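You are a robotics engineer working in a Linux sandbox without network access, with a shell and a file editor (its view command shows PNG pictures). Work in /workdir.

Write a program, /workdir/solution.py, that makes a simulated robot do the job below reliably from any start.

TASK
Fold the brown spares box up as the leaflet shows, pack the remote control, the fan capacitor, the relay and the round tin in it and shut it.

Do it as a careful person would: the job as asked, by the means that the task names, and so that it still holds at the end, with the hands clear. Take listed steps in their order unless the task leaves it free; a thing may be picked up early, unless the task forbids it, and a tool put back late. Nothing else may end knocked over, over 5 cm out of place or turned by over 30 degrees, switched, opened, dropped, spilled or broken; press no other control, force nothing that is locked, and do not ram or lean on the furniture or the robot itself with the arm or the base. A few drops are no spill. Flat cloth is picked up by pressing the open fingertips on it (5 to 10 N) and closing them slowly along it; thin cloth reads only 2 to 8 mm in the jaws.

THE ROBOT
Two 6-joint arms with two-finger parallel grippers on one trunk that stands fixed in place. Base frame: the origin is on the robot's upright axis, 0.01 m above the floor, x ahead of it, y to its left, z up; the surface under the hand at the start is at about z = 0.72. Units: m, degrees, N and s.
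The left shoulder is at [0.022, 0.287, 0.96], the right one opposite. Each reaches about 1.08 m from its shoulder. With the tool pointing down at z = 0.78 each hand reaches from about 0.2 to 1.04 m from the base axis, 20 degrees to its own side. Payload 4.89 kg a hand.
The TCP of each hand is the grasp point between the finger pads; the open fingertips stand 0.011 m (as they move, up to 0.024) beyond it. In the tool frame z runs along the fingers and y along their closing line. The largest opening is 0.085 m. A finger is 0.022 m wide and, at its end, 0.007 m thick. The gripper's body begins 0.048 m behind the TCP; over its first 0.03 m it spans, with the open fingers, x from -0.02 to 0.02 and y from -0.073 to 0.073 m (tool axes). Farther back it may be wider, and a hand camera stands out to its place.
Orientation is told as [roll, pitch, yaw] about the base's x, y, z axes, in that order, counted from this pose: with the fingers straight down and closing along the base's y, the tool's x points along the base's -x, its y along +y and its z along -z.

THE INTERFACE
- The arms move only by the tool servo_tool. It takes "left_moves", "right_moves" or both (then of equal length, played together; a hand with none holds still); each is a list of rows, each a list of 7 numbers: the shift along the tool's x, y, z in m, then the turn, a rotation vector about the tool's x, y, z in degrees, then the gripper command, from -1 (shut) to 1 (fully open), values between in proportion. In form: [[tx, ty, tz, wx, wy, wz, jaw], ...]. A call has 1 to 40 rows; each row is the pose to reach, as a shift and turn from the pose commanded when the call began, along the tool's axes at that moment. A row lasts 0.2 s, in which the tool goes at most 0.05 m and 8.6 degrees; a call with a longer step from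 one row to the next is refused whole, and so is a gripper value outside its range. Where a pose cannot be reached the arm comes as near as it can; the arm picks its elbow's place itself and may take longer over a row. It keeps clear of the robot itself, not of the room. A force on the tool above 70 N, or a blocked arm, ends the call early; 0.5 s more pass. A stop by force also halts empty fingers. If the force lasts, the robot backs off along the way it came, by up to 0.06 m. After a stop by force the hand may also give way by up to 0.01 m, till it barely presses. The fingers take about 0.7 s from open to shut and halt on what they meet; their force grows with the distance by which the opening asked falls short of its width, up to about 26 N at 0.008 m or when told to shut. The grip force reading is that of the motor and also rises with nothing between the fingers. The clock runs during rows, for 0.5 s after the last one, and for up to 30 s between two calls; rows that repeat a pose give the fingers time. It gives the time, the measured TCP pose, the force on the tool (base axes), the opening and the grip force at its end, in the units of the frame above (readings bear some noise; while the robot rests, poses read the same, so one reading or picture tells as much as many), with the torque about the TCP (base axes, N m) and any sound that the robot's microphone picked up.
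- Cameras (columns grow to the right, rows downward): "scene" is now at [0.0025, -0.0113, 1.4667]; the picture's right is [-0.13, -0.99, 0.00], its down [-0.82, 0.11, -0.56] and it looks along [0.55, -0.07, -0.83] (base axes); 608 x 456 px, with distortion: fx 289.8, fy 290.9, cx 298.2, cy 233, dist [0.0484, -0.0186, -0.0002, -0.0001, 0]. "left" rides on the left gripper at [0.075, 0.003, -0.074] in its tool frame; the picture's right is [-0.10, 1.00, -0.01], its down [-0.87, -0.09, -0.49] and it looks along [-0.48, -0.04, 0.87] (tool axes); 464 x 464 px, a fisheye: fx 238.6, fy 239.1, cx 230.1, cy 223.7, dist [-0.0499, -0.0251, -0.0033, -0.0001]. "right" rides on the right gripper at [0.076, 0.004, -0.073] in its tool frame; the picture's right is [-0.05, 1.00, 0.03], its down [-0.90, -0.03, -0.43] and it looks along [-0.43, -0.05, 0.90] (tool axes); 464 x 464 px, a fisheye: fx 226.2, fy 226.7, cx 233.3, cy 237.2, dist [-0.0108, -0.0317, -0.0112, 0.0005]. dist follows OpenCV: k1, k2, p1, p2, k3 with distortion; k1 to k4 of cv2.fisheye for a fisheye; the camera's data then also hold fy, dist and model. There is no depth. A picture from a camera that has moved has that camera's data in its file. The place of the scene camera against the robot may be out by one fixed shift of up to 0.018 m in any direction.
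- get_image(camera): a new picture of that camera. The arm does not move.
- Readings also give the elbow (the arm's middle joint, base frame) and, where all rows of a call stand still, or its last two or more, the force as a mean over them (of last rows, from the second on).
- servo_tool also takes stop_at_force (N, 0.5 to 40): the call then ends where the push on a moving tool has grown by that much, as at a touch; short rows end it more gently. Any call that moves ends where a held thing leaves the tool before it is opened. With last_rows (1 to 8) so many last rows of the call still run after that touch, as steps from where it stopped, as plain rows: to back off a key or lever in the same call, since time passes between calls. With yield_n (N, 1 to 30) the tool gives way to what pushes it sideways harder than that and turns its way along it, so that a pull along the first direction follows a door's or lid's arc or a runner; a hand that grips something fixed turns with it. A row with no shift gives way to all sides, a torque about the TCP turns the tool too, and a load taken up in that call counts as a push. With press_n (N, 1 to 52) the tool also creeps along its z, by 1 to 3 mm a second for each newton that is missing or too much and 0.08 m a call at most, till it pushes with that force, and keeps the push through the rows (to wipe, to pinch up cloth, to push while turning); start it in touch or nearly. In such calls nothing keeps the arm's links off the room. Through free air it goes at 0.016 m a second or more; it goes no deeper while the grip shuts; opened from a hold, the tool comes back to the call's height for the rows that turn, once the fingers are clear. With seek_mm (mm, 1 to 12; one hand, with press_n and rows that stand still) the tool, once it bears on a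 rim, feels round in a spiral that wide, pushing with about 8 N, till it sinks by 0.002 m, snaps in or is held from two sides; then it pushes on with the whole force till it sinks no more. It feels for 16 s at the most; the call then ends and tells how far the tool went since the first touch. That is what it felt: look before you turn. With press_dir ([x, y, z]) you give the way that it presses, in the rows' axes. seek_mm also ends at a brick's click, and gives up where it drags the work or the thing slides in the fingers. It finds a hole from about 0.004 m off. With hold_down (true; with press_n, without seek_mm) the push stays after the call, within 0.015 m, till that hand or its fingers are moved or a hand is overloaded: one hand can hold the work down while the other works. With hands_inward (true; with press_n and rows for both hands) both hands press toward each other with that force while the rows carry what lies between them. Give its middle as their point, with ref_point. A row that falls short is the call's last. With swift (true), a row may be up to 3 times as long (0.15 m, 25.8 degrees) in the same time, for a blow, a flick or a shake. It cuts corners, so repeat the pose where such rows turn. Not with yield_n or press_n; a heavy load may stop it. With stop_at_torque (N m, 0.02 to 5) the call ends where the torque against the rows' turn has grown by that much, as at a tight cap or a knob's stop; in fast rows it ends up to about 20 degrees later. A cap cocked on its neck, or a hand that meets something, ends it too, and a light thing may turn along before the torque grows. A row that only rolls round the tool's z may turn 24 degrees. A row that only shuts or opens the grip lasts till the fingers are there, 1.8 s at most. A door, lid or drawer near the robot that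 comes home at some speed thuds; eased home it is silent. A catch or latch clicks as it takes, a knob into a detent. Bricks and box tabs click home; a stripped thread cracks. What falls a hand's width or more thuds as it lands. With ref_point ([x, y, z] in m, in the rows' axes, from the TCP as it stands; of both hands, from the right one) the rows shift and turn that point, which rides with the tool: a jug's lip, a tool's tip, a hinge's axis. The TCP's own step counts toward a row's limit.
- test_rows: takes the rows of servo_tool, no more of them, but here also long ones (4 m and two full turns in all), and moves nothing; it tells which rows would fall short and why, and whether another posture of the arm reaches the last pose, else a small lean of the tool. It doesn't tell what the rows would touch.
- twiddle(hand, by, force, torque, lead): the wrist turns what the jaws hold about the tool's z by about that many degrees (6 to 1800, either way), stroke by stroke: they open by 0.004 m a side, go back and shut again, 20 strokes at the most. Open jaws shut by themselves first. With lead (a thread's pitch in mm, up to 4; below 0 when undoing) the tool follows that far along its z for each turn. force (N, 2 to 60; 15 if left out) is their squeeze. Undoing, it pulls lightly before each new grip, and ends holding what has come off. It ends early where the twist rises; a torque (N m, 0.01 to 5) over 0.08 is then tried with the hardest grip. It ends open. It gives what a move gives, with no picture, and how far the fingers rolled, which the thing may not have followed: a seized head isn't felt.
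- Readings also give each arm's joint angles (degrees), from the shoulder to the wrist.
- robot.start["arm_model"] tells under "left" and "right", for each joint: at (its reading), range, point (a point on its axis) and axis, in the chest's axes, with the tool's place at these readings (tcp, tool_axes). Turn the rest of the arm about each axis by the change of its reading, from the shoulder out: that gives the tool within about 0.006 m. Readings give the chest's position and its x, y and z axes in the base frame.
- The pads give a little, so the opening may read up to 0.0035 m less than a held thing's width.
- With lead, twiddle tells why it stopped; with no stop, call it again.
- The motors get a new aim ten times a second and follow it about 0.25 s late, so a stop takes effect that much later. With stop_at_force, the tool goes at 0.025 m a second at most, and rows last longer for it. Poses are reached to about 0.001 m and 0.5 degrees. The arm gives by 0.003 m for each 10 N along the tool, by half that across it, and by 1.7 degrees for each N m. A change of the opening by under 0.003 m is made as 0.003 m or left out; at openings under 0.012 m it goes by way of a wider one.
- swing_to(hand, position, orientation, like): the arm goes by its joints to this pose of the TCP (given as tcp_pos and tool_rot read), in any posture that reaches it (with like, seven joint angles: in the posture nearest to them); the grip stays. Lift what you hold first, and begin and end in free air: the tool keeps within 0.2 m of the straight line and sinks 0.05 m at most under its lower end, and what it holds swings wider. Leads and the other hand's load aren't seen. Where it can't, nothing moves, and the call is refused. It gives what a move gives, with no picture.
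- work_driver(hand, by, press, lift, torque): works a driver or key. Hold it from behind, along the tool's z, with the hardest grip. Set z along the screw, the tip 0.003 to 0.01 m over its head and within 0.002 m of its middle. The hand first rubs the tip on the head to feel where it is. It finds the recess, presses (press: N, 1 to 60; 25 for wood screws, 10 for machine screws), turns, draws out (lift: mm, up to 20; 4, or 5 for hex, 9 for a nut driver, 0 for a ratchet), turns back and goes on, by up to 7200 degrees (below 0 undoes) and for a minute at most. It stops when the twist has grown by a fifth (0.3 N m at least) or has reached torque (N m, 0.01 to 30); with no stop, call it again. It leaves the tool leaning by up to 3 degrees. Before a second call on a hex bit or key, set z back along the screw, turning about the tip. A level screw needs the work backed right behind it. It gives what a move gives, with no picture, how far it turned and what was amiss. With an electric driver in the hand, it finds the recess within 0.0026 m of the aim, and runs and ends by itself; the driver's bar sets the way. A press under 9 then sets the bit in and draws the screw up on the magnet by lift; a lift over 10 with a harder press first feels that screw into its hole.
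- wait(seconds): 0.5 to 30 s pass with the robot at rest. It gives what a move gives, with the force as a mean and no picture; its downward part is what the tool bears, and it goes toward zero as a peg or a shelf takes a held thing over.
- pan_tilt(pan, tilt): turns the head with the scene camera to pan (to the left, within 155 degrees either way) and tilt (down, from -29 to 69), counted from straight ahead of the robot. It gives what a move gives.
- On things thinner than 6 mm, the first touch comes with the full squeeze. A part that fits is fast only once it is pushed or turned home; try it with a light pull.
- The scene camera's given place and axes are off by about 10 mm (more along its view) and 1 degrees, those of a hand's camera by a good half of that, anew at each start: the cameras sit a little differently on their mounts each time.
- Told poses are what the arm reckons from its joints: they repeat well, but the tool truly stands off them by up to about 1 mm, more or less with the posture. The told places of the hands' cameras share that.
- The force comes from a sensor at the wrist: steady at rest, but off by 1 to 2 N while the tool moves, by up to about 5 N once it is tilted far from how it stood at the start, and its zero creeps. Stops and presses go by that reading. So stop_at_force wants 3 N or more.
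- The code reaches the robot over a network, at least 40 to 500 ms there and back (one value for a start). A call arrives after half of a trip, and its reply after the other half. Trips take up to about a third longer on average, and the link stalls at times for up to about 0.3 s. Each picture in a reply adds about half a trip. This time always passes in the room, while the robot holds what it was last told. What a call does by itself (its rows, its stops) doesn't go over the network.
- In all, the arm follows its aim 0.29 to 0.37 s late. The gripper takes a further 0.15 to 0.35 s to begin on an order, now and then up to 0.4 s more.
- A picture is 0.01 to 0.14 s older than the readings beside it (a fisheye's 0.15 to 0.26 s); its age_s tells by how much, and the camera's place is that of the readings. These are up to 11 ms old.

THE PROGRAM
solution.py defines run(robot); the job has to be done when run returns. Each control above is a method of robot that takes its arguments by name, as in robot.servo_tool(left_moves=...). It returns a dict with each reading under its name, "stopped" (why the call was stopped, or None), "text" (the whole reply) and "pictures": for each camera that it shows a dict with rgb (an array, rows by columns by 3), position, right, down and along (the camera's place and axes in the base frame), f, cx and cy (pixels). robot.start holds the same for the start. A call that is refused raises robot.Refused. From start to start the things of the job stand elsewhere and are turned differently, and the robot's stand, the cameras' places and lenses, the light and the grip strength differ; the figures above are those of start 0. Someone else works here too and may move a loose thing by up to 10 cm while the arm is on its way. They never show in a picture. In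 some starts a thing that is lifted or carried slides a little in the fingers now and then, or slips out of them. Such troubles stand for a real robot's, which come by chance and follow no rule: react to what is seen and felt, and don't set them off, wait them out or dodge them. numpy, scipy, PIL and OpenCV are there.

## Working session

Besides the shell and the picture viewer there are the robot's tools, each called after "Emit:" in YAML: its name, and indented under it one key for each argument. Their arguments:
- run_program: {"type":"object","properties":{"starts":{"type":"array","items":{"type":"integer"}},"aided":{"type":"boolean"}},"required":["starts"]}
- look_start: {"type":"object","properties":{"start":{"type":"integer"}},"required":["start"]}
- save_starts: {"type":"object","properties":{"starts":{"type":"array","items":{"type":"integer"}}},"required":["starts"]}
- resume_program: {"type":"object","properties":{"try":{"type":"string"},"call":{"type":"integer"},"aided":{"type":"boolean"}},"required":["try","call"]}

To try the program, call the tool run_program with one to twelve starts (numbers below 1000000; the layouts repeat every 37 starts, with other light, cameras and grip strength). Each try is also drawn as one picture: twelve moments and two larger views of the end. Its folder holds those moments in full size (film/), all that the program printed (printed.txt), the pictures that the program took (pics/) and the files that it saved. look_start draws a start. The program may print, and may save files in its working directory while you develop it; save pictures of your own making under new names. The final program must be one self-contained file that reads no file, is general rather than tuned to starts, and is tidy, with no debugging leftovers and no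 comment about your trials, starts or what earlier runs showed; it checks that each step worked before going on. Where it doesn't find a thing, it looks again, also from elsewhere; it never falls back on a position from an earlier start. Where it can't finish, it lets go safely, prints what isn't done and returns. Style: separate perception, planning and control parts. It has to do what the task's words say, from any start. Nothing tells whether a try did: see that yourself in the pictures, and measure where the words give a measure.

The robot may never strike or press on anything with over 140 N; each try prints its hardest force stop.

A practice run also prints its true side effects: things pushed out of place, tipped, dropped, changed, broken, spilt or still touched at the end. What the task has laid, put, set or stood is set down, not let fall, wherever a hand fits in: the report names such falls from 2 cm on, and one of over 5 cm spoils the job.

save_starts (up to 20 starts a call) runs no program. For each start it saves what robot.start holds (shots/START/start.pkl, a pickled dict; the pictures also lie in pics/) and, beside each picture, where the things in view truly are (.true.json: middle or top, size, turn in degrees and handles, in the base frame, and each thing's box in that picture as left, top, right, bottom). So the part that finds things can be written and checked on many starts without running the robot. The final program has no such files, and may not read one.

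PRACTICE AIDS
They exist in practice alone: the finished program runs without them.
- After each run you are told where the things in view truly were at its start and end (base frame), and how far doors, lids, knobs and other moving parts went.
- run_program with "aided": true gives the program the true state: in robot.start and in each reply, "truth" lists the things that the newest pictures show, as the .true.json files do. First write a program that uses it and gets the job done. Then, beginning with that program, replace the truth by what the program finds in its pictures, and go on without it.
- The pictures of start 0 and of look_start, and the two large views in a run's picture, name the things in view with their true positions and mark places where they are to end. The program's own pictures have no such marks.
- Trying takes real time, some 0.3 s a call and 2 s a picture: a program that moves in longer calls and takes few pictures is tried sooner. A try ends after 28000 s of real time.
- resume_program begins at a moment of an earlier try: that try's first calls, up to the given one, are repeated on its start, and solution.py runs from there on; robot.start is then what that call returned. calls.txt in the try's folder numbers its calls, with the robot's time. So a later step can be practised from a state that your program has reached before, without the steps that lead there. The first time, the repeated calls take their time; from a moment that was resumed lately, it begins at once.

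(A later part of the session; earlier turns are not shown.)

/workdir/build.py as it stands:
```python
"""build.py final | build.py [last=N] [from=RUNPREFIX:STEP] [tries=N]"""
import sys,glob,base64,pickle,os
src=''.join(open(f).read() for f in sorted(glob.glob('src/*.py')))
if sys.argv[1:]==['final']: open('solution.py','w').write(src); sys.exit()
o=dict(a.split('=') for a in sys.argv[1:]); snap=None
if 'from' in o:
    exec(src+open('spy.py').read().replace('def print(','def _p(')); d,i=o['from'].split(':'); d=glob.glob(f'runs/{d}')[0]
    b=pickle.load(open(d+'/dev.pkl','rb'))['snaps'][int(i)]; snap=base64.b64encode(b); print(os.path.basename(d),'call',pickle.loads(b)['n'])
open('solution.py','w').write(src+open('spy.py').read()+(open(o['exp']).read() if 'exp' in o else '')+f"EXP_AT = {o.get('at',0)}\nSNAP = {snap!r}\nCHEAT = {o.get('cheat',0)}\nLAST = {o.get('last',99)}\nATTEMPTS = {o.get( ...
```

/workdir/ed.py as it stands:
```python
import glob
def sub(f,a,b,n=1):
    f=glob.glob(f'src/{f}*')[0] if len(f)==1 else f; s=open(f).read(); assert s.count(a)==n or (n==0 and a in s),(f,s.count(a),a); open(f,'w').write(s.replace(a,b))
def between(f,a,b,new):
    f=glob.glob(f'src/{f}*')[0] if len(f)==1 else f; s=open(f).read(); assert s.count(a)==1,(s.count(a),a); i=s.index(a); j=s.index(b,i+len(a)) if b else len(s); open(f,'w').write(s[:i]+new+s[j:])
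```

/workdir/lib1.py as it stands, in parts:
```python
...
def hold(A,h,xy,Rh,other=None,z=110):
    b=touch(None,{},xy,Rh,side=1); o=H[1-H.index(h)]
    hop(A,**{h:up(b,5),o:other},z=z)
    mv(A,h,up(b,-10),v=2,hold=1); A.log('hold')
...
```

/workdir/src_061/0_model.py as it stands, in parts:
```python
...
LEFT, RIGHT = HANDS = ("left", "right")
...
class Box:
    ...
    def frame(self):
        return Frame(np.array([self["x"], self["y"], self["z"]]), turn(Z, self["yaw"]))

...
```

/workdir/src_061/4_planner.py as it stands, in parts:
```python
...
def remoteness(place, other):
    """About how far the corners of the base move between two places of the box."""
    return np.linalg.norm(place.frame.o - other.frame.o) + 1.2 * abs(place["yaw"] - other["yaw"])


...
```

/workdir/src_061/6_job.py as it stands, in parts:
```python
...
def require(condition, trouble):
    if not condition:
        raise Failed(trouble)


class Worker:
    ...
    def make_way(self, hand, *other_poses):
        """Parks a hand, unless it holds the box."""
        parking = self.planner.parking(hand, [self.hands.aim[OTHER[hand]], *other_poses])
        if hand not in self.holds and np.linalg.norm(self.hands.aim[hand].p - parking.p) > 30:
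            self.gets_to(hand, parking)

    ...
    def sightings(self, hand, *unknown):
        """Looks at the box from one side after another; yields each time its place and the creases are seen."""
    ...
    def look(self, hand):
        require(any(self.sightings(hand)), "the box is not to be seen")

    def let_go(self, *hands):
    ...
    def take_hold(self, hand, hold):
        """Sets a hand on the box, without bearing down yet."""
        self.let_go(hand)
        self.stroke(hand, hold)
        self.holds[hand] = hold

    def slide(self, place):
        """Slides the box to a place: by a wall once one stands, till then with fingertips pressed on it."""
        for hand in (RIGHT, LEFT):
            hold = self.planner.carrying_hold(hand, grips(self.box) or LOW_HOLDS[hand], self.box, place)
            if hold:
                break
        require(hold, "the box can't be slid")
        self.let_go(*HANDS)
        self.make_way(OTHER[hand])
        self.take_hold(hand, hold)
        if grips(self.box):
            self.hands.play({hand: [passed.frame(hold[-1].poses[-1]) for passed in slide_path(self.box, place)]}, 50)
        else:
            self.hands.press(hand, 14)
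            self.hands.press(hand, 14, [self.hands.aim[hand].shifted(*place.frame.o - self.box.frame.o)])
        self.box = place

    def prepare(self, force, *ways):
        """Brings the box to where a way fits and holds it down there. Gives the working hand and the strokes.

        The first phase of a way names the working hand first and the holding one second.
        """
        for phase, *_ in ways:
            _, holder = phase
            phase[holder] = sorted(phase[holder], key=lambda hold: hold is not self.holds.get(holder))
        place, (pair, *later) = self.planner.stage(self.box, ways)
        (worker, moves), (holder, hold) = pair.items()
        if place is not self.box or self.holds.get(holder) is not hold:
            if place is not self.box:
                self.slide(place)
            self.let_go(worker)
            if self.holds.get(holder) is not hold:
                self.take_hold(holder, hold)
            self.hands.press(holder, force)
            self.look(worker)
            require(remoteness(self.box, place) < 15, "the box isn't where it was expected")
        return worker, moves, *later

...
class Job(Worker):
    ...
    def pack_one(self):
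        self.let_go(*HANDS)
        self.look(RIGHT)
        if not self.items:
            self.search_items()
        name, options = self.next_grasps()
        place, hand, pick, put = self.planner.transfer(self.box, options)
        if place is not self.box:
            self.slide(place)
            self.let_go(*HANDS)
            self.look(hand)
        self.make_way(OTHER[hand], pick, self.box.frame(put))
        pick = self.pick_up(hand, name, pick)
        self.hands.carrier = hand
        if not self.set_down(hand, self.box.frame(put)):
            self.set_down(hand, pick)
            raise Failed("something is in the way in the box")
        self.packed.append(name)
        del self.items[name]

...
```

View /workdir/v/a.png

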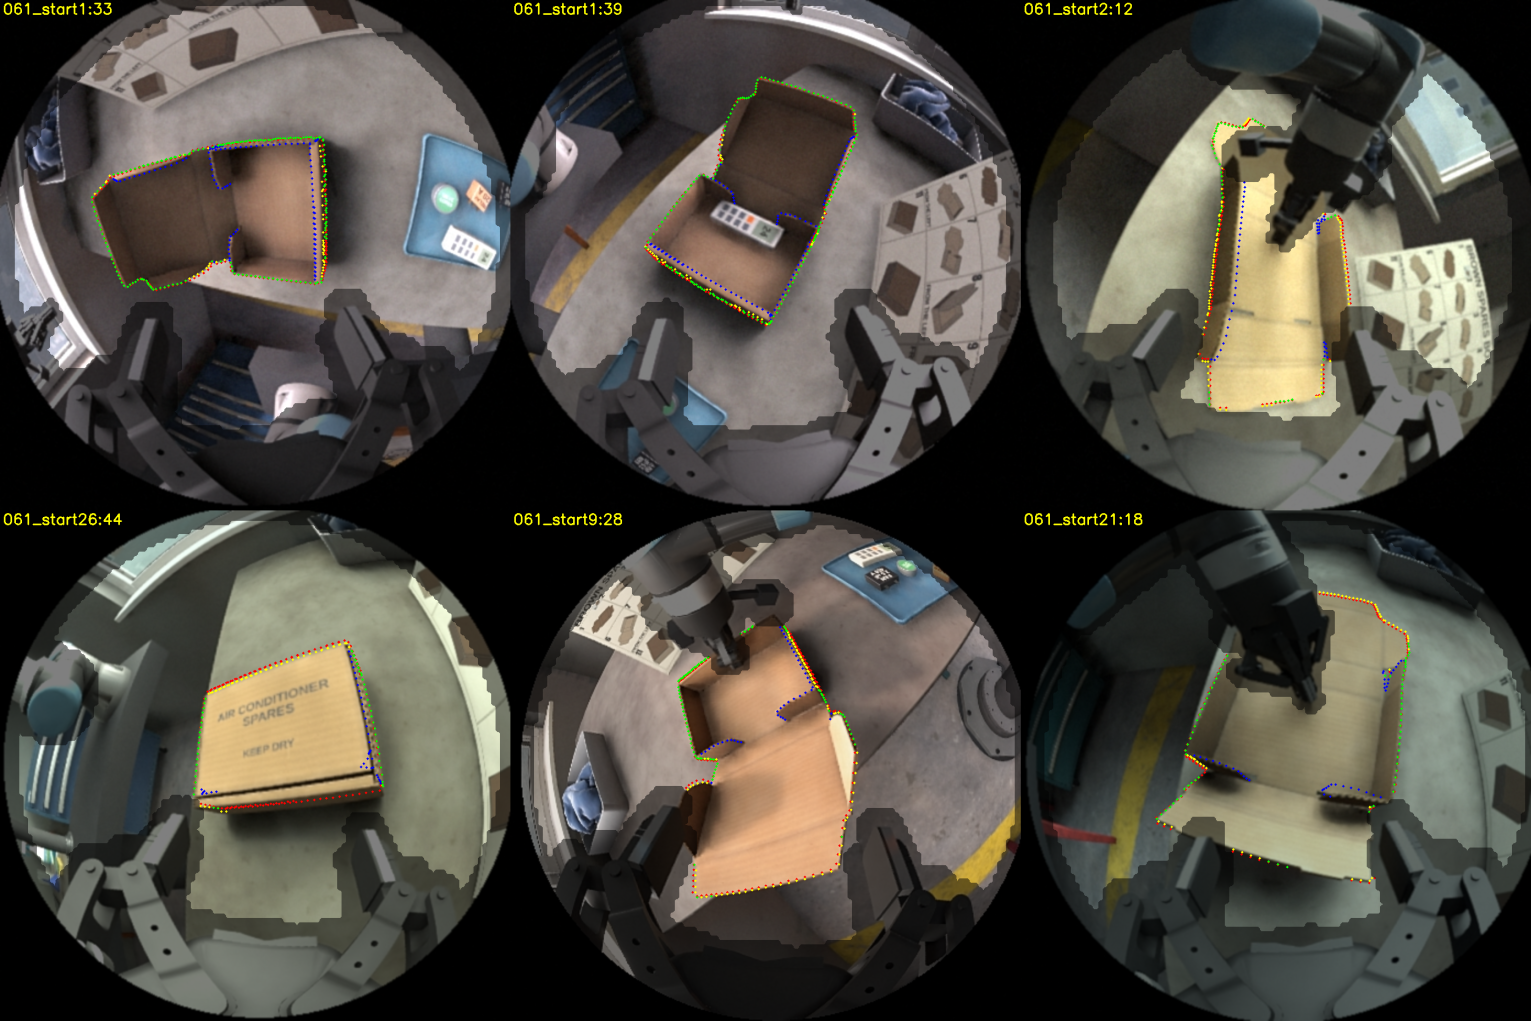

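```bash
cd /workdir && cat > e.py <<'E'
from ed import *
sub('0','(0, 38)','(0, 36)')
sub('6','''            if self.holds.get(holder) is not hold:
                self.take_hold(holder, hold)''','''            if self.holds.get(holder) is not hold:
                self.let_go(holder)
                self.make_way(worker, self.box.frame(hold[0].poses[0]))
                self.take_hold(holder, hold)''')
sub('6','''            self.look(worker)
            require(remoteness(self.box, place) < 15, "the box isn't where it was expected")
''','''            self.look(worker)
''')
sub('6','''        require(remoteness(self.box, place) < 15, "the box isn't where it was expected")
''','')
sub('6','''        require(any(self.sightings(hand)), "the box is not to be seen")
''','''        expected = self.box
        require(any(self.sightings(hand)), "the box is not to be seen")
        require(remoteness(self.box, expected) < 15, "the box isn't where it was expected")
''')
sub('6','''        self.let_go(*HANDS)
        self.look(RIGHT)
        if not self.items:
''','''        if not self.items:
            self.let_go(*HANDS)
            self.look(RIGHT)
''')
sub('6','''        self.packed.append(name)
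''','''        self.look(hand)
        self.packed.append(name)
''')
E
python3 e.py; python3 build.py; timeout 300 python3 mock.py 1 7 18 0 2>&1 | sed 's/\[1[3-6] [rl]:...:[3-6]\] *//g' | cut -c1-330; (SEED=1 nice python3 mock.py > mock1.out 2>&1 &)
```

```text
7: [3 slide(0,0,-15)] [4 slide(0,0,0) gap-3] [5 slide(-0,-60,30)] T=945 calls=411 cpu=27
1: [2 slide(20,0,0)] [5 slide(0,0,-15)] [10 slide(0,0,0)] [17 slide(0,0,15)] T=954 calls=424 cpu=27
0: [10 slide(0,0,45)] [11 slide(0,0,30)] T=874 calls=377 cpu=27
18: [2 slide(-0,20,-30) 12s] [3 slide(-0,20,-15)] [4 slide(-0,20,30) gap-3 18s] [5 slide(-0,20,15)] [10 slide(0,0,0)] [12 slide(0,0,30)] [13 slide(0,0,15) l:con:6] [14 slide(60,-20,15) r:cap:6] [17 slide(40,-20,15)] T=1117 calls=496 cpu=59
```

Emit:
run_program:
  starts: [121,123,124,125,126,128,130,131,134,135,136,138]
  aided: true

```text
start 121: the program ran to its end; ended at 1067 s after 503 calls; force stops 0; side effects: none; picture: runs/062_start121/film.png
truly, at the start (base frame, m): brown spares box middle [0.705, 0.037, 0.729], turned -46.0 degrees; remote control middle [0.513, -0.233, 0.741], turned -57.0 degrees; brown spares box inside top [0.707, 0.038, 0.731], turned -46.0 degrees; fan capacitor middle [0.626, -0.259, 0.743], turned -143.0 degrees; relay middle [0.568, -0.319, 0.744], turned 34.0 degrees; round tin middle [0.499, -0.351, 0.741], turned -143.0 degrees; brown spares box left front ear middle [0.55, 0.059, 0.729], turned to -0.0 degrees (shut 90.0, open 0.0); brown spares box left side middle [0.62, 0.126, 0.729], turned to 0.0 degrees (shut 90.0, open 0.0); brown spares box front wall middle [0.634, -0.031, 0.729], turned to -0.0 degrees (shut 90.0, open 0.0); brown spares box wall top middle [0.612, -0.051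, 0.729], turned to -0.0 degrees (shut 90.0, open 0.0); blue picking tray middle [0.546, -0.274, 0.734], turned 115.0 degrees; brown spares box inner wall middle [0.591, -0.071, 0.729], turned to -0.0 degrees (shut 90.0, open 0.0); brown spares box left back ear middle [0.691, 0.194, 0.729], turned to 0.0 degrees (shut 90.0, open 0.0); brown spares box back wall middle [0.776, 0.105, 0.729], turned to -0.0 degrees (shut 90.0, open 0.0); brown spares box right front ear middle [0.72, -0.119, 0.729], turned to -0.0 degrees (shut 90.0, open 0.0); brown spares box left lid wing middle [0.769, 0.252, 0.729], turned to 0.0 degrees (shut 90.0, open 0.0)
truly, at the end (base frame, m): brown spares box middle [0.706, 0.032, 0.729], turned -2.0 degrees; remote control middle [0.71, 0.067, 0.74], turned -92.0 degrees; brown spares box inside top [0.706, 0.033, 0.731], turned -2.0 degrees; fan capacitor middle [0.655, 0.011, 0.741], turned -92.0 degrees; relay middle [0.703, 0.008, 0.742], turned 88.0 degrees; round tin middle [0.764, 0.007, 0.74], turned -117.0 degrees; blue picking tray middle [0.546, -0.274, 0.734], turned 115.0 degrees; brown spares box right back ear middle [0.776, 0.097, 0.756], turned to 89.5 degrees (shut 90.0, open 0.0); brown spares box left side middle [0.609, 0.035, 0.756], turned to 89.4 degrees (shut 90.0, open 0.0); brown spares box left lid wing middle [0.615, 0.04, 0.761], turned to 92.6 degrees (shut 90.0, open 0.0); brown spares box back wall middle [0.709, 0.104, 0.756], turned to 87.7 degrees (shut 90.0, open 0.0); brown spares box wall top middle [0.703, -0.037, 0.783], turned to 85.3 degrees (shut 90.0, open 0.0); brown spares box right lid wing middle [0.797, 0.032, 0.761], turned to 93.4 degrees (shut 90.0, open 0.0); brown spares box right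 side middle [0.802, 0.028, 0.756], turned to 89.4 degrees (shut 90.0, open 0.0); brown spares box front wall middle [0.703, -0.04, 0.756], turned to 89.5 degrees (shut 90.0, open 0.0); brown spares box inner wall middle [0.703, -0.033, 0.757], turned to 93.9 degrees (shut 90.0, open 0.0)
truly, parts that move: brown spares box left front ear turns from 90 (shut) to 0 (open) degrees: -0 at the start, -24.4 to 144.9 on the way, 89.6 at the end; brown spares box left side turns from 90 (shut) to 0 (open) degrees: 0 at the start, 0 to 144.9 on the way, 89.4 at the end; brown spares box front wall turns from 90 (shut) to 0 (open) degrees: -0 at the start, -0 to 92.8 on the way, 89.5 at the end; brown spares box wall top turns from 90 (shut) to 0 (open) degrees: -0 at the start, -0.7 to 90.2 on the way, 85.3 at the end; brown spares box inner wall turns from 90 (shut) to 0 (open) degrees: -0 at the start, -0 to 121.2 on the way, 93.9 at the end; brown spares box left back ear turns from 90 (shut) to 0 (open) degrees: 0 at the start, -24.3 to 157.7 on the way, 89.5 at the end; brown spares box back wall turns from 90 (shut) to 0 (open) degrees: -0 at the start, -1.5 to 90.5 on the way, 87.7 at the end; brown spares box right front ear turns from 90 (shut) to 0 (open) degrees: -0 at the start, -23 to 142.5 on the way, 89.6 at the end
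pack the fan capacitor: the fan capacitor isn't where it was

start 123: the program ran to its end; ended at 1158 s after 518 calls; force stops 0; side effects: none; picture: runs/062_start123/film.png
truly, at the start (base frame, m): brown spares box middle [0.796, 0.081, 0.725], turned -22.0 degrees; remote control middle [0.456, -0.124, 0.736], turned -32.0 degrees; brown spares box inside top [0.797, 0.082, 0.726], turned -22.0 degrees; fan capacitor middle [0.517, -0.21, 0.737], turned 73.0 degrees; relay middle [0.53, -0.12, 0.738], turned 41.0 degrees; round tin middle [0.553, -0.061, 0.736], turned -111.0 degrees; brown spares box left back ear middle [0.719, 0.217, 0.725], turned to 0.0 degrees (shut 90.0, open 0.0); blue picking tray middle [0.513, -0.129, 0.729], turned 160.0 degrees; brown spares box left side middle [0.682, 0.127, 0.725], turned to 0.0 degrees (shut 90.0, open 0.0); brown spares box left lid wing middle [0.765, 0.303, 0.725], turned to 0.0 degrees (shut 90.0, open 0.0); brown spares box inner wall middle [0.737, -0.065, 0.725], turned to 0.0 degrees (shut 90.0, open 0.0); brown spares box left front ear middle [0.646, 0.036, 0.725], turned to -0.0 degrees (shut 90.0, open 0.0); brown spares box wall top middle [0.748, -0.038, 0.725], turned to -0.0 degrees (shut 90.0, open 0.0); brown spares box back wall middle [0.833, 0.172, 0.725], turned to -0.0 degrees (shut 90.0, open 0.0); brown spares box front wall middle [0.759, -0.01, 0.725], turned to -0.0 degrees (shut 90.0, open 0.0); brown spares box lid middle [0.868, 0.258, 0.725], turned to 0.0 degrees (shut 90.0, open 0.0)
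truly, at the end (base frame, m): brown spares box middle [0.795, 0.08, 0.725], turned -6.0 degrees; remote control middle [0.798, 0.117, 0.735], turned -96.0 degrees; brown spares box inside top [0.796, 0.082, 0.726], turned -6.0 degrees; fan capacitor middle [0.734, 0.064, 0.736], turned 84.0 degrees; relay middle [0.791, 0.059, 0.737], turned 84.0 degrees; round tin middle [0.85, 0.051, 0.735], turned -118.0 degrees; blue picking tray middle [0.513, -0.128, 0.729], turned 160.0 degrees; brown spares box wall top middle [0.788, 0.012, 0.778], turned to 81.5 degrees (shut 90.0, open 0.0); brown spares box back wall middle [0.803, 0.153, 0.752], turned to 87.7 degrees (shut 90.0, open 0.0); brown spares box right back ear middle [0.87, 0.141, 0.752], turned to 89.5 degrees (shut 90.0, open 0.0); brown spares box front wall middle [0.788, 0.009, 0.752], turned to 89.5 degrees (shut 90.0, open 0.0); brown spares box inner wall middle [0.789, 0.016, 0.753], turned to 97.7 degrees (shut 90.0, open 0.0); brown spares box lid flap middle [0.789, 0.02, 0.754], turned to 86.9 degrees (shut 90.0, open 0.0); brown spares box left back ear middle [0.736, 0.156, 0.752], turned to 89.6 degrees (shut 90.0, open 0.0); brown spares box left side middle [0.699, 0.091, 0.752], turned to 89.4 degrees (shut 90.0, open 0.0); brown spares box left lid wing middle [0.705, 0.094, 0.757], turned to 91.8 degrees (shut 90.0, open 0.0)
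truly, parts that move: brown spares box left back ear turns from 90 (shut) to 0 (open) degrees: 0 at the start, -26.3 to 159.1 on the way, 89.6 at the end; brown spares box left side turns from 90 (shut) to 0 (open) degrees: 0 at the start, 0 to 145.7 on the way, 89.4 at the end; brown spares box left lid wing turns from 90 (shut) to 0 (open) degrees: 0 at the start, 0 to 156.4 on the way, 91.8 at the end; brown spares box inner wall turns from 90 (shut) to 0 (open) degrees: 0 at the start, 0 to 121 on the way, 97.7 at the end; brown spares box left front ear turns from 90 (shut) to 0 (open) degrees: -0 at the start, -26.3 to 143.6 on the way, 89.6 at the end; brown spares box wall top turns from 90 (shut) to 0 (open) degrees: -0 at the start, -0.5 to 89.8 on the way, 81.5 at the end; brown spares box back wall turns from 90 (shut) to 0 (open) degrees: -0 at the start, -1.5 to 90.5 on the way, 87.7 at the end; brown spares box front wall turns from 90 (shut) to 0 (open) degrees: -0 at the start, -0 to 93.2 on the way, 89.5 at the end

start 124: the program ran to its end; ended at 1083 s after 516 calls; force stops 0; side effects: none; picture: runs/062_start124/film.png
truly, at the start (base frame, m): brown spares box middle [0.783, 0.168, 0.732], turned -46.0 degrees; remote control middle [0.548, -0.114, 0.743], turned 41.0 degrees; brown spares box inside top [0.784, 0.169, 0.734], turned -46.0 degrees; fan capacitor middle [0.471, -0.115, 0.745], turned 27.0 degrees; relay middle [0.518, -0.173, 0.745], turned 171.0 degrees; round tin middle [0.552, -0.218, 0.744], turned 179.0 degrees; brown spares box left front ear middle [0.627, 0.189, 0.732], turned to -0.0 degrees (shut 90.0, open 0.0); brown spares box left side middle [0.697, 0.257, 0.732], turned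 to 0.0 degrees (shut 90.0, open 0.0); brown spares box wall top middle [0.69, 0.079, 0.732], turned to -0.0 degrees (shut 90.0, open 0.0); brown spares box front wall middle [0.712, 0.1, 0.732], turned to -0.0 degrees (shut 90.0, open 0.0); brown spares box inner wall middle [0.669, 0.059, 0.732], turned to -0.0 degrees (shut 90.0, open 0.0); brown spares box left back ear middle [0.768, 0.325, 0.732], turned to 0.0 degrees (shut 90.0, open 0.0); brown spares box back wall middle [0.854, 0.236, 0.732], turned to -0.0 degrees (shut 90.0, open 0.0); brown spares box right front ear middle [0.798, 0.012, 0.732], turned to -0.0 degrees (shut 90.0, open 0.0); brown spares box right side middle [0.868, 0.079, 0.732], turned to 0.0 degrees (shut 90.0, open 0.0); brown spares box left lid wing middle [0.845, 0.384, 0.732], turned to 0.0 degrees (shut 90.0, open 0.0)
truly, at the end (base frame, m): brown spares box middle [0.784, 0.167, 0.732], turned -1.0 degrees; remote control middle [0.788, 0.205, 0.742], turned 89.0 degrees; brown spares box inside top [0.784, 0.169, 0.734], turned -1.0 degrees; fan capacitor middle [0.727, 0.146, 0.744], turned 89.0 degrees; relay middle [0.789, 0.145, 0.744], turned -91.0 degrees; round tin middle [0.841, 0.144, 0.743], turned -169.0 degrees; blue picking tray middle [0.534, -0.131, 0.737], turned 48.0 degrees; brown spares box right back ear middle [0.852, 0.234, 0.759], turned to 89.5 degrees (shut 90.0, open 0.0); brown spares box back wall middle [0.785, 0.24, 0.759], turned to 87.6 degrees (shut 90.0, open 0.0); brown spares box left side middle [0.687, 0.169, 0.759], turned to 89.2 degrees (shut 90.0, open 0.0); brown spares box left lid wing middle [0.693, 0.173, 0.766], turned to 93.9 degrees (shut 90.0, open 0.0); brown spares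 box right lid wing middle [0.874, 0.169, 0.766], turned to 94.5 degrees (shut 90.0, open 0.0); brown spares box lid middle [0.784, 0.174, 0.786], turned to 91.9 degrees (shut 90.0, open 0.0); brown spares box left back ear middle [0.717, 0.237, 0.759], turned to 89.5 degrees (shut 90.0, open 0.0); brown spares box right side middle [0.88, 0.165, 0.759], turned to 89.2 degrees (shut 90.0, open 0.0); brown spares box wall top middle [0.782, 0.099, 0.786], turned to 82.7 degrees (shut 90.0, open 0.0)
truly, parts that move: brown spares box left front ear turns from 90 (shut) to 0 (open) degrees: -0 at the start, -25.9 to 145 on the way, 89.6 at the end; brown spares box left side turns from 90 (shut) to 0 (open) degrees: 0 at the start, 0 to 145.5 on the way, 89.2 at the end; brown spares box wall top turns from 90 (shut) to 0 (open) degrees: -0 at the start, -0 to 89.7 on the way, 82.7 at the end; brown spares box front wall turns from 90 (shut) to 0 (open) degrees: -0 at the start, -0 to 93 on the way, 89.5 at the end; brown spares box inner wall turns from 90 (shut) to 0 (open) degrees: -0 at the start, -0 to 121.8 on the way, 96.5 at the end; brown spares box left back ear turns from 90 (shut) to 0 (open) degrees: 0 at the start, -25.8 to 158.9 on the way, 89.5 at the end; brown spares box back wall turns from 90 (shut) to 0 (open) degrees: -0 at the start, -1.6 to 90.5 on the way, 87.6 at the end; brown spares box right front ear turns from 90 (shut) to 0 (open) degrees: -0 at the start, -20.6 to 145.3 on the way, 89.6 at the end

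start 125: the program ran to its end; ended at 1092 s after 515 calls; force stops 0; side effects: none; picture: runs/062_start125/film.png
truly, at the start (base frame, m): brown spares box middle [0.807, 0.118, 0.734], turned -41.0 degrees; remote control middle [0.644, -0.199, 0.745], turned 145.0 degrees; brown spares box inside top [0.808, 0.12, 0.735], turned -41.0 degrees; fan capacitor middle [0.611, -0.105, 0.747], turned 105.0 degrees; relay middle [0.558, -0.154, 0.747], turned 151.0 degrees; round tin middle [0.515, -0.203, 0.746], turned 16.0 degrees; brown spares box left side middle [0.715, 0.199, 0.734], turned to 0.0 degrees (shut 90.0, open 0.0); brown spares box left back ear middle [0.779, 0.273, 0.734], turned to 0.0 degrees (shut 90.0, open 0.0); brown spares box left front ear middle [0.65, 0.126, 0.734], turned to -0.0 degrees (shut 90.0, open 0.0); brown spares box back wall middle [0.872, 0.192, 0.734], turned to -0.0 degrees (shut 90.0, open 0.0); brown spares box front wall middle [0.742, 0.044, 0.734], turned to -0.0 degrees (shut 90.0, open 0.0); brown spares box left lid wing middle [0.851, 0.338, 0.734], turned to 0.0 degrees (shut 90.0, open 0.0); brown spares box wall top middle [0.723, 0.022, 0.734], turned to -0.0 degrees (shut 90.0, open 0.0); blue picking tray middle [0.602, -0.182, 0.739], turned -42.0 degrees; brown spares box inner wall middle [0.703, 0.0, 0.734], turned to -0.0 degrees (shut 90.0, open 0.0); brown spares box lid middle [0.933, 0.262, 0.734], turned to 0.0 degrees (shut 90.0, open 0.0)
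truly, at the end (base frame, m): brown spares box middle [0.797, 0.124, 0.734], turned 19.0 degrees; remote control middle [0.788, 0.158, 0.744], turned 108.0 degrees; brown spares box inside top [0.796, 0.125, 0.735], turned 19.0 degrees; fan capacitor middle [0.745, 0.082, 0.746], turned 108.0 degrees; relay middle [0.805, 0.102, 0.746], turned 109.0 degrees; round tin middle [0.859, 0.119, 0.744], turned 49.0 degrees; blue picking tray middle [0.602, -0.182, 0.739], turned -42.0 degrees; brown spares box right back ear middle [0.839, 0.21, 0.761], turned to 89.5 degrees (shut 90.0, open 0.0); brown spares box left side middle [0.705, 0.093, 0.761], turned to 89.4 degrees (shut 90.0, open 0.0); brown spares box left lid wing middle [0.708, 0.098, 0.766], turned to 88.9 degrees (shut 90.0, open 0.0); brown spares box right lid wing middle [0.881, 0.157, 0.766], turned to 93.8 degrees (shut 90.0, open 0.0); brown spares box back wall middle [0.774, 0.193, 0.761], turned to 87.7 degrees (shut 90.0, open 0.0); brown spares box right side middle [0.889, 0.155, 0.761], turned to 89.4 degrees (shut 90.0, open 0.0); brown spares box lid middle [0.795, 0.13, 0.786], turned to 93.0 degrees (shut 90.0, open 0.0); brown spares box wall top middle [0.819, 0.059, 0.787], turned to 85.1 degrees (shut 90.0, open 0.0); brown spares box left back ear middle [0.711, 0.167, 0.761], turned to 89.5 degrees (shut 90.0, open 0.0)
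truly, parts that move: brown spares box left side turns from 90 (shut) to 0 (open) degrees: 0 at the start, 0 to 145.3 on the way, 89.4 at the end; brown spares box left back ear turns from 90 (shut) to 0 (open) degrees: 0 at the start, -25.2 to 158.9 on the way, 89.5 at the end; brown spares box left front ear turns from 90 (shut) to 0 (open) degrees: -0 at the start, -25.2 to 142.3 on the way, 89.6 at the end; brown spares box back wall turns from 90 (shut) to 0 (open) degrees: -0 at the start, -1.6 to 90.5 on the way, 87.7 at the end; brown spares box front wall turns from 90 (shut) to 0 (open) degrees: -0 at the start, -0 to 93.3 on the way, 89.5 at the end; brown spares box left lid wing turns from 90 (shut) to 0 (open) degrees: 0 at the start, -0.1 to 158.4 on the way, 88.9 at the end; brown spares box wall top turns from 90 (shut) to 0 (open) degrees: -0 at the start, -0.2 to 89.8 on the way, 85.1 at the end; brown spares box inner wall turns from 90 (shut) to 0 (open) degrees: -0 at the start, -0 to 120.7 on the way, 94.1 at the end

start 126: the program ran to its end; ended at 1025 s after 505 calls; force stops 0; side effects: none; picture: runs/062_start126/film.png
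truly, at the start (base frame, m): brown spares box middle [0.754, 0.177, 0.74], turned -48.0 degrees; remote control middle [0.556, -0.106, 0.751], turned -131.0 degrees; brown spares box inside top [0.755, 0.178, 0.741], turned -48.0 degrees; fan capacitor middle [0.461, -0.119, 0.751], turned 154.0 degrees; relay middle [0.505, -0.165, 0.752], turned -95.0 degrees; round tin middle [0.538, -0.215, 0.751], turned -40.0 degrees; brown spares box left side middle [0.672, 0.269, 0.74], turned to 0.0 degrees (shut 90.0, open 0.0); brown spares box left back ear middle [0.745, 0.334, 0.74], turned to 0.0 degrees (shut 90.0, open 0.0); brown spares box left front ear middle [0.599, 0.204, 0.74], turned to -0.0 degrees (shut 90.0, open 0.0); blue picking tray middle [0.527, -0.122, 0.744], turned 46.0 degrees; brown spares box back wall middle [0.827, 0.242, 0.74], turned to -0.0 degrees (shut 90.0, open 0.0); brown spares box front wall middle [0.68, 0.112, 0.74], turned to -0.0 degrees (shut 90.0, open 0.0); brown spares box left lid wing middle [0.824, 0.39, 0.74], turned to 0.0 degrees (shut 90.0, open 0.0); brown spares box wall top middle [0.658, 0.092, 0.74], turned to -0.0 degrees (shut 90.0, open 0.0); brown spares box inner wall middle [0.636, 0.072, 0.74], turned to -0.0 degrees (shut 90.0, open 0.0); brown spares box lid middle [0.897, 0.304, 0.74], turned to 0.0 degrees (shut 90.0, open 0.0)
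truly, at the end (base frame, m): brown spares box middle [0.754, 0.175, 0.74], turned -18.0 degrees; remote control middle [0.767, 0.208, 0.75], turned -108.0 degrees; brown spares box inside top [0.755, 0.177, 0.741], turned -18.0 degrees; fan capacitor middle [0.691, 0.171, 0.75], turned 71.0 degrees; relay middle [0.754, 0.153, 0.751], turned -109.0 degrees; round tin middle [0.8, 0.135, 0.75], turned -28.0 degrees; blue picking tray middle [0.527, -0.122, 0.744], turned 46.0 degrees; brown spares box right back ear middle [0.839, 0.219, 0.766], turned to 89.6 degrees (shut 90.0, open 0.0); brown spares box back wall middle [0.777, 0.244, 0.766], turned to 87.7 degrees (shut 90.0, open 0.0); brown spares box left back ear middle [0.711, 0.261, 0.766], turned to 89.6 degrees (shut 90.0, open 0.0); brown spares box wall top middle [0.733, 0.11, 0.793], turned to 83.1 degrees (shut 90.0, open 0.0); blue shirt middle [1.237, 0.42, 0.785], its own corners (two of the hem, then the upper outer ends) [[1.181, 0.343, 0.745], [1.229, 0.44, 0.743], [1.282, 0.275, 0.754], [1.146, 0.406, 0.743]], the middle of its top edge [1.333, 0.482, 0.747], 12% lying open; brown spares box lid middle [0.756, 0.182, 0.791], turned to 93.3 degrees (shut 90.0, open 0.0); brown spares box left side middle [0.662, 0.205, 0.766], turned to 89.4 degrees (shut 90.0, open 0.0); brown spares box left lid wing middle [0.668, 0.208, 0.771], turned to 91.0 degrees (shut 90.0, open 0.0); brown spares box front wall middle [0.732, 0.107, 0.766], turned to 89.5 degrees (shut 90.0, open 0.0)
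truly, parts that move: brown spares box left side turns from 90 (shut) to 0 (open) degrees: 0 at the start, 0 to 144.7 on the way, 89.4 at the end; brown spares box left back ear turns from 90 (shut) to 0 (open) degrees: 0 at the start, -23.6 to 158.2 on the way, 89.6 at the end; brown spares box left front ear turns from 90 (shut) to 0 (open) degrees: -0 at the start, -23.7 to 144.4 on the way, 89.6 at the end; brown spares box back wall turns from 90 (shut) to 0 (open) degrees: -0 at the start, -1.6 to 90.5 on the way, 87.7 at the end; brown spares box front wall turns from 90 (shut) to 0 (open) degrees: -0 at the start, -0 to 93.1 on the way, 89.5 at the end; brown spares box left lid wing turns from 90 (shut) to 0 (open) degrees: 0 at the start, 0 to 155.5 on the way, 91 at the end; brown spares box wall top turns from 90 (shut) to 0 (open) degrees: -0 at the start, -0 to 89.8 on the way, 83.1 at the end; brown spares box inner wall turns from 90 (shut) to 0 (open) degrees: -0 at the start, -0 to 120.5 on the way, 96.1 at the end

start 128: the program ran to its end; ended at 974 s after 480 calls; force stops 0; side effects: none; picture: runs/062_start128/film.png
truly, at the start (base frame, m): brown spares box middle [0.745, 0.088, 0.734], turned -26.0 degrees; remote control middle [0.506, -0.155, 0.745], turned -27.0 degrees; brown spares box inside top [0.746, 0.089, 0.736], turned -26.0 degrees; fan capacitor middle [0.476, -0.281, 0.746], turned 123.0 degrees; relay middle [0.529, -0.231, 0.748], turned 80.0 degrees; round tin middle [0.586, -0.174, 0.746], turned 78.0 degrees; brown spares box left back ear middle [0.677, 0.229, 0.734], turned to 0.0 degrees (shut 90.0, open 0.0); brown spares box left side middle [0.634, 0.142, 0.734], turned to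 -0.0 degrees (shut 90.0, open 0.0); brown spares box left lid wing middle [0.73, 0.312, 0.734], turned to 0.0 degrees (shut 90.0, open 0.0); brown spares box back wall middle [0.788, 0.176, 0.734], turned to -0.0 degrees (shut 90.0, open 0.0); brown spares box lid middle [0.829, 0.26, 0.734], turned to -0.0 degrees (shut 90.0, open 0.0); brown spares box left front ear middle [0.592, 0.054, 0.734], turned to -0.0 degrees (shut 90.0, open 0.0); brown spares box front wall middle [0.702, 0.0, 0.734], turned to -0.0 degrees (shut 90.0, open 0.0); brown spares box lid flap middle [0.868, 0.339, 0.734], turned to 0.0 degrees (shut 90.0, open 0.0); brown spares box wall top middle [0.689, -0.027, 0.734], turned to -0.0 degrees (shut 90.0, open 0.0); brown spares box right back ear middle [0.899, 0.122, 0.734], turned to 0.0 degrees (shut 90.0, open 0.0)
truly, at the end (base frame, m): brown spares box middle [0.773, 0.091, 0.734], turned 18.0 degrees; remote control middle [0.763, 0.126, 0.744], turned -72.0 degrees; brown spares box inside top [0.773, 0.093, 0.736], turned 18.0 degrees; fan capacitor middle [0.725, 0.052, 0.745], turned 108.0 degrees; relay middle [0.779, 0.068, 0.746], turned 109.0 degrees; round tin middle [0.833, 0.086, 0.745], turned 99.0 degrees; blue picking tray middle [0.526, -0.205, 0.739], turned 139.0 degrees; brown spares box right back ear middle [0.816, 0.178, 0.761], turned to 89.5 degrees (shut 90.0, open 0.0); brown spares box back wall middle [0.75, 0.16, 0.761], turned to 87.7 degrees (shut 90.0, open 0.0); brown spares box left side middle [0.681, 0.061, 0.761], turned to 89.4 degrees (shut 90.0, open 0.0); brown spares box left lid wing middle [0.685, 0.066, 0.766], turned to 91.3 degrees (shut 90.0, open 0.0); brown spares box right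 lid wing middle [0.858, 0.124, 0.766], turned to 92.6 degrees (shut 90.0, open 0.0); brown spares box right side middle [0.865, 0.122, 0.761], turned to 89.4 degrees (shut 90.0, open 0.0); brown spares box lid middle [0.771, 0.098, 0.786], turned to 93.3 degrees (shut 90.0, open 0.0); brown spares box wall top middle [0.795, 0.026, 0.788], turned to 83.9 degrees (shut 90.0, open 0.0); brown spares box left back ear middle [0.688, 0.135, 0.761], turned to 89.5 degrees (shut 90.0, open 0.0)
truly, parts that move: brown spares box left back ear turns from 90 (shut) to 0 (open) degrees: 0 at the start, -23.8 to 157.7 on the way, 89.5 at the end; brown spares box left side turns from 90 (shut) to 0 (open) degrees: -0 at the start, -0 to 144.8 on the way, 89.4 at the end; brown spares box left lid wing turns from 90 (shut) to 0 (open) degrees: 0 at the start, 0 to 155.6 on the way, 91.3 at the end; brown spares box back wall turns from 90 (shut) to 0 (open) degrees: -0 at the start, -1.5 to 90.5 on the way, 87.7 at the end; brown spares box lid turns from 90 (shut) to 0 (open) degrees: -0 at the start, -1.5 to 93.3 on the way, 93.3 at the end; brown spares box left front ear turns from 90 (shut) to 0 (open) degrees: -0 at the start, -23.8 to 144.3 on the way, 89.6 at the end; brown spares box front wall turns from 90 (shut) to 0 (open) degrees: -0 at the start, -0 to 93.1 on the way, 89.5 at the end; brown spares box lid flap turns from 90 (shut) to 0 (open) degrees: 0 at the start, 0 to 111.1 on the way, 86.5 at the end

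start 130: the program ran to its end; ended at 1119 s after 497 calls; force stops 0; side effects: none; picture: runs/062_start130/film.png
truly, at the start (base frame, m): brown spares box middle [0.644, 0.209, 0.734], turned 12.0 degrees; remote control middle [0.72, -0.114, 0.745], turned 79.0 degrees; brown spares box inside top [0.643, 0.211, 0.736], turned 12.0 degrees; fan capacitor middle [0.635, -0.193, 0.746], turned 128.0 degrees; relay middle [0.714, -0.174, 0.748], turned -90.0 degrees; round tin middle [0.77, -0.214, 0.746], turned 92.0 degrees; brown spares box left side middle [0.523, 0.183, 0.734], turned to 0.0 degrees (shut 90.0, open 0.0); brown spares box left front ear middle [0.544, 0.088, 0.734], turned to -0.0 degrees (shut 90.0, open 0.0); brown spares box left back ear middle [0.503, 0.279, 0.734], turned to 0.0 degrees (shut 90.0, open 0.0); blue picking tray middle [0.709, -0.162, 0.738], turned 90.0 degrees; brown spares box front wall middle [0.664, 0.113, 0.734], turned to -0.0 degrees (shut 90.0, open 0.0); brown spares box back wall middle [0.623, 0.306, 0.734], turned to -0.0 degrees (shut 90.0, open 0.0); brown spares box wall top middle [0.671, 0.084, 0.734], turned to -0.0 degrees (shut 90.0, open 0.0); brown spares box inner wall middle [0.677, 0.056, 0.734], turned to -0.0 degrees (shut 90.0, open 0.0); brown spares box left lid wing middle [0.493, 0.376, 0.734], turned to 0.0 degrees (shut 90.0, open 0.0); brown spares box lid middle [0.603, 0.396, 0.734], turned to 0.0 degrees (shut 90.0, open 0.0)
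truly, at the end (base frame, m): brown spares box middle [0.644, 0.208, 0.734], turned 27.0 degrees; remote control middle [0.629, 0.242, 0.745], turned 117.0 degrees; brown spares box inside top [0.643, 0.209, 0.736], turned 27.0 degrees; fan capacitor middle [0.604, 0.163, 0.745], turned 117.0 degrees; relay middle [0.658, 0.192, 0.747], turned -62.0 degrees; round tin middle [0.704, 0.215, 0.745], turned 148.0 degrees; blue picking tray middle [0.709, -0.162, 0.738], turned 90.0 degrees; brown spares box wall top middle [0.675, 0.147, 0.787], turned to 84.7 degrees (shut 90.0, open 0.0); blue shirt middle [0.761, 0.707, 0.78], its own corners (two of the hem, then the upper outer ends) [[0.776, 0.615, 0.741], [0.741, 0.717, 0.738], [0.896, 0.637, 0.749], [0.707, 0.634, 0.738]], the middle of its top edge [0.784, 0.82, 0.741], 12% lying open; brown spares box back wall middle [0.611, 0.273, 0.761], turned to 87.6 degrees (shut 90.0, open 0.0); brown spares box front wall middle [0.677, 0.144, 0.761], turned to 89.5 degrees (shut 90.0, open 0.0); brown spares box right back ear middle [0.673, 0.3, 0.761], turned to 89.5 degrees (shut 90.0, open 0.0); brown spares box inner wall middle [0.674, 0.15, 0.762], turned to 94.5 degrees (shut 90.0, open 0.0); brown spares box lid flap middle [0.672, 0.154, 0.765], turned to 87.4 degrees (shut 90.0, open 0.0); brown spares box left back ear middle [0.553, 0.238, 0.761], turned to 89.5 degrees (shut 90.0, open 0.0); brown spares box left side middle [0.558, 0.164, 0.761], turned to 89.3 degrees (shut 90.0, open 0.0)
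truly, parts that move: brown spares box left side turns from 90 (shut) to 0 (open) degrees: 0 at the start, 0 to 144.4 on the way, 89.3 at the end; brown spares box left front ear turns from 90 (shut) to 0 (open) degrees: -0 at the start, -22.8 to 144.5 on the way, 89.6 at the end; brown spares box left back ear turns from 90 (shut) to 0 (open) degrees: 0 at the start, -22.7 to 159.3 on the way, 89.5 at the end; brown spares box front wall turns from 90 (shut) to 0 (open) degrees: -0 at the start, -0 to 93.1 on the way, 89.5 at the end; brown spares box back wall turns from 90 (shut) to 0 (open) degrees: -0 at the start, -1.4 to 90.5 on the way, 87.6 at the end; brown spares box wall top turns from 90 (shut) to 0 (open) degrees: -0 at the start, -0.5 to 91.3 on the way, 84.7 at the end; brown spares box inner wall turns from 90 (shut) to 0 (open) degrees: -0 at the start, -0 to 121 on the way, 94.5 at the end; brown spares box left lid wing turns from 90 (shut) to 0 (open) degrees: 0 at the start, -0.4 to 157.1 on the way, 92.2 at the end

start 131: the program ran to its end; ended at 1310 s after 532 calls; force stops 0; side effects: none; picture: runs/062_start131/film.png
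truly, at the start (base frame, m): brown spares box middle [0.512, 0.456, 0.736], turned -9.0 degrees; remote control middle [0.599, 0.072, 0.748], turned -26.0 degrees; brown spares box inside top [0.513, 0.457, 0.738], turned -9.0 degrees; fan capacitor middle [0.616, -0.03, 0.748], turned -134.0 degrees; relay middle [0.661, 0.032, 0.75], turned 27.0 degrees; round tin middle [0.694, 0.075, 0.747], turned 47.0 degrees; blue picking tray middle [0.646, 0.043, 0.741], turned 143.0 degrees; brown spares box right back ear middle [0.649, 0.532, 0.736], turned to 0.0 degrees (shut 90.0, open 0.0); brown spares box right side middle [0.634, 0.436, 0.736], turned to 0.0 degrees (shut 90.0, open 0.0); brown spares box back wall middle [0.528, 0.553, 0.736], turned to -0.0 degrees (shut 90.0, open 0.0); brown spares box right lid wing middle [0.653, 0.63, 0.736], turned to 0.0 degrees (shut 90.0, open 0.0); brown spares box lid middle [0.542, 0.644, 0.736], turned to -0.0 degrees (shut 90.0, open 0.0); brown spares box right front ear middle [0.618, 0.34, 0.736], turned to -0.0 degrees (shut 90.0, open 0.0); brown spares box front wall middle [0.497, 0.358, 0.736], turned to -0.0 degrees (shut 90.0, open 0.0); box leaflet middle [0.878, 0.438, 0.867], turned -102.0 degrees; brown spares box wall top middle [0.492, 0.329, 0.736], turned to -0.0 degrees (shut 90.0, open 0.0)
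truly, at the end (base frame, m): brown spares box middle [0.493, 0.458, 0.736], turned 5.0 degrees; remote control middle [0.488, 0.494, 0.747], turned 95.0 degrees; brown spares box inside top [0.493, 0.46, 0.738], turned 5.0 degrees; fan capacitor middle [0.447, 0.431, 0.747], turned -85.0 degrees; relay middle [0.493, 0.436, 0.749], turned 95.0 degrees; round tin middle [0.553, 0.442, 0.746], turned 97.0 degrees; brown spares box wall top middle [0.5, 0.39, 0.789], turned to 86.2 degrees (shut 90.0, open 0.0); blue picking tray middle [0.645, 0.043, 0.741], turned 143.0 degrees; brown spares box back wall middle [0.486, 0.53, 0.763], turned to 87.6 degrees (shut 90.0, open 0.0); brown spares box right back ear middle [0.554, 0.532, 0.763], turned to 89.5 degrees (shut 90.0, open 0.0); brown spares box front wall middle [0.5, 0.386, 0.763], turned to 89.5 degrees (shut 90.0, open 0.0); brown spares box inner wall middle [0.499, 0.393, 0.764], turned to 93.0 degrees (shut 90.0, open 0.0); brown spares box lid flap middle [0.499, 0.398, 0.768], turned to 87.5 degrees (shut 90.0, open 0.0); brown spares box left back ear middle [0.42, 0.52, 0.763], turned to 89.5 degrees (shut 90.0, open 0.0); blue shirt middle [0.843, 0.91, 0.783], its own corners (two of the hem, then the upper outer ends) [[0.84, 0.816, 0.742], [0.825, 0.923, 0.74], [0.961, 0.814, 0.751], [0.775, 0.848, 0.74]], the middle of its top edge [0.888, 1.016, 0.744], 12% lying open; brown spares box left side middle [0.397, 0.449, 0.763], turned to 89.6 degrees (shut 90.0, open 0.0)
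truly, parts that move: brown spares box right back ear turns from 90 (shut) to 0 (open) degrees: 0 at the start, -27.9 to 157.5 on the way, 89.5 at the end; brown spares box right side turns from 90 (shut) to 0 (open) degrees: 0 at the start, 0 to 146.4 on the way, 89.6 at the end; brown spares box back wall turns from 90 (shut) to 0 (open) degrees: -0 at the start, -1.6 to 90.5 on the way, 87.6 at the end; brown spares box right lid wing turns from 90 (shut) to 0 (open) degrees: 0 at the start, -0.2 to 159.1 on the way, 89.8 at the end; brown spares box lid turns from 90 (shut) to 0 (open) degrees: -0 at the start, -1.6 to 92.2 on the way, 92.2 at the end; brown spares box right front ear turns from 90 (shut) to 0 (open) degrees: -0 at the start, -27.9 to 143.4 on the way, 89.6 at the end; brown spares box front wall turns from 90 (shut) to 0 (open) degrees: -0 at the start, -0 to 92.8 on the way, 89.5 at the end; brown spares box wall top turns from 90 (shut) to 0 (open) degrees: -0 at the start, -0 to 93.9 on the way, 86.2 at the end

start 134: the program ran to its end; ended at 1212 s after 532 calls; force stops 0; side effects: none; picture: runs/062_start134/film.png
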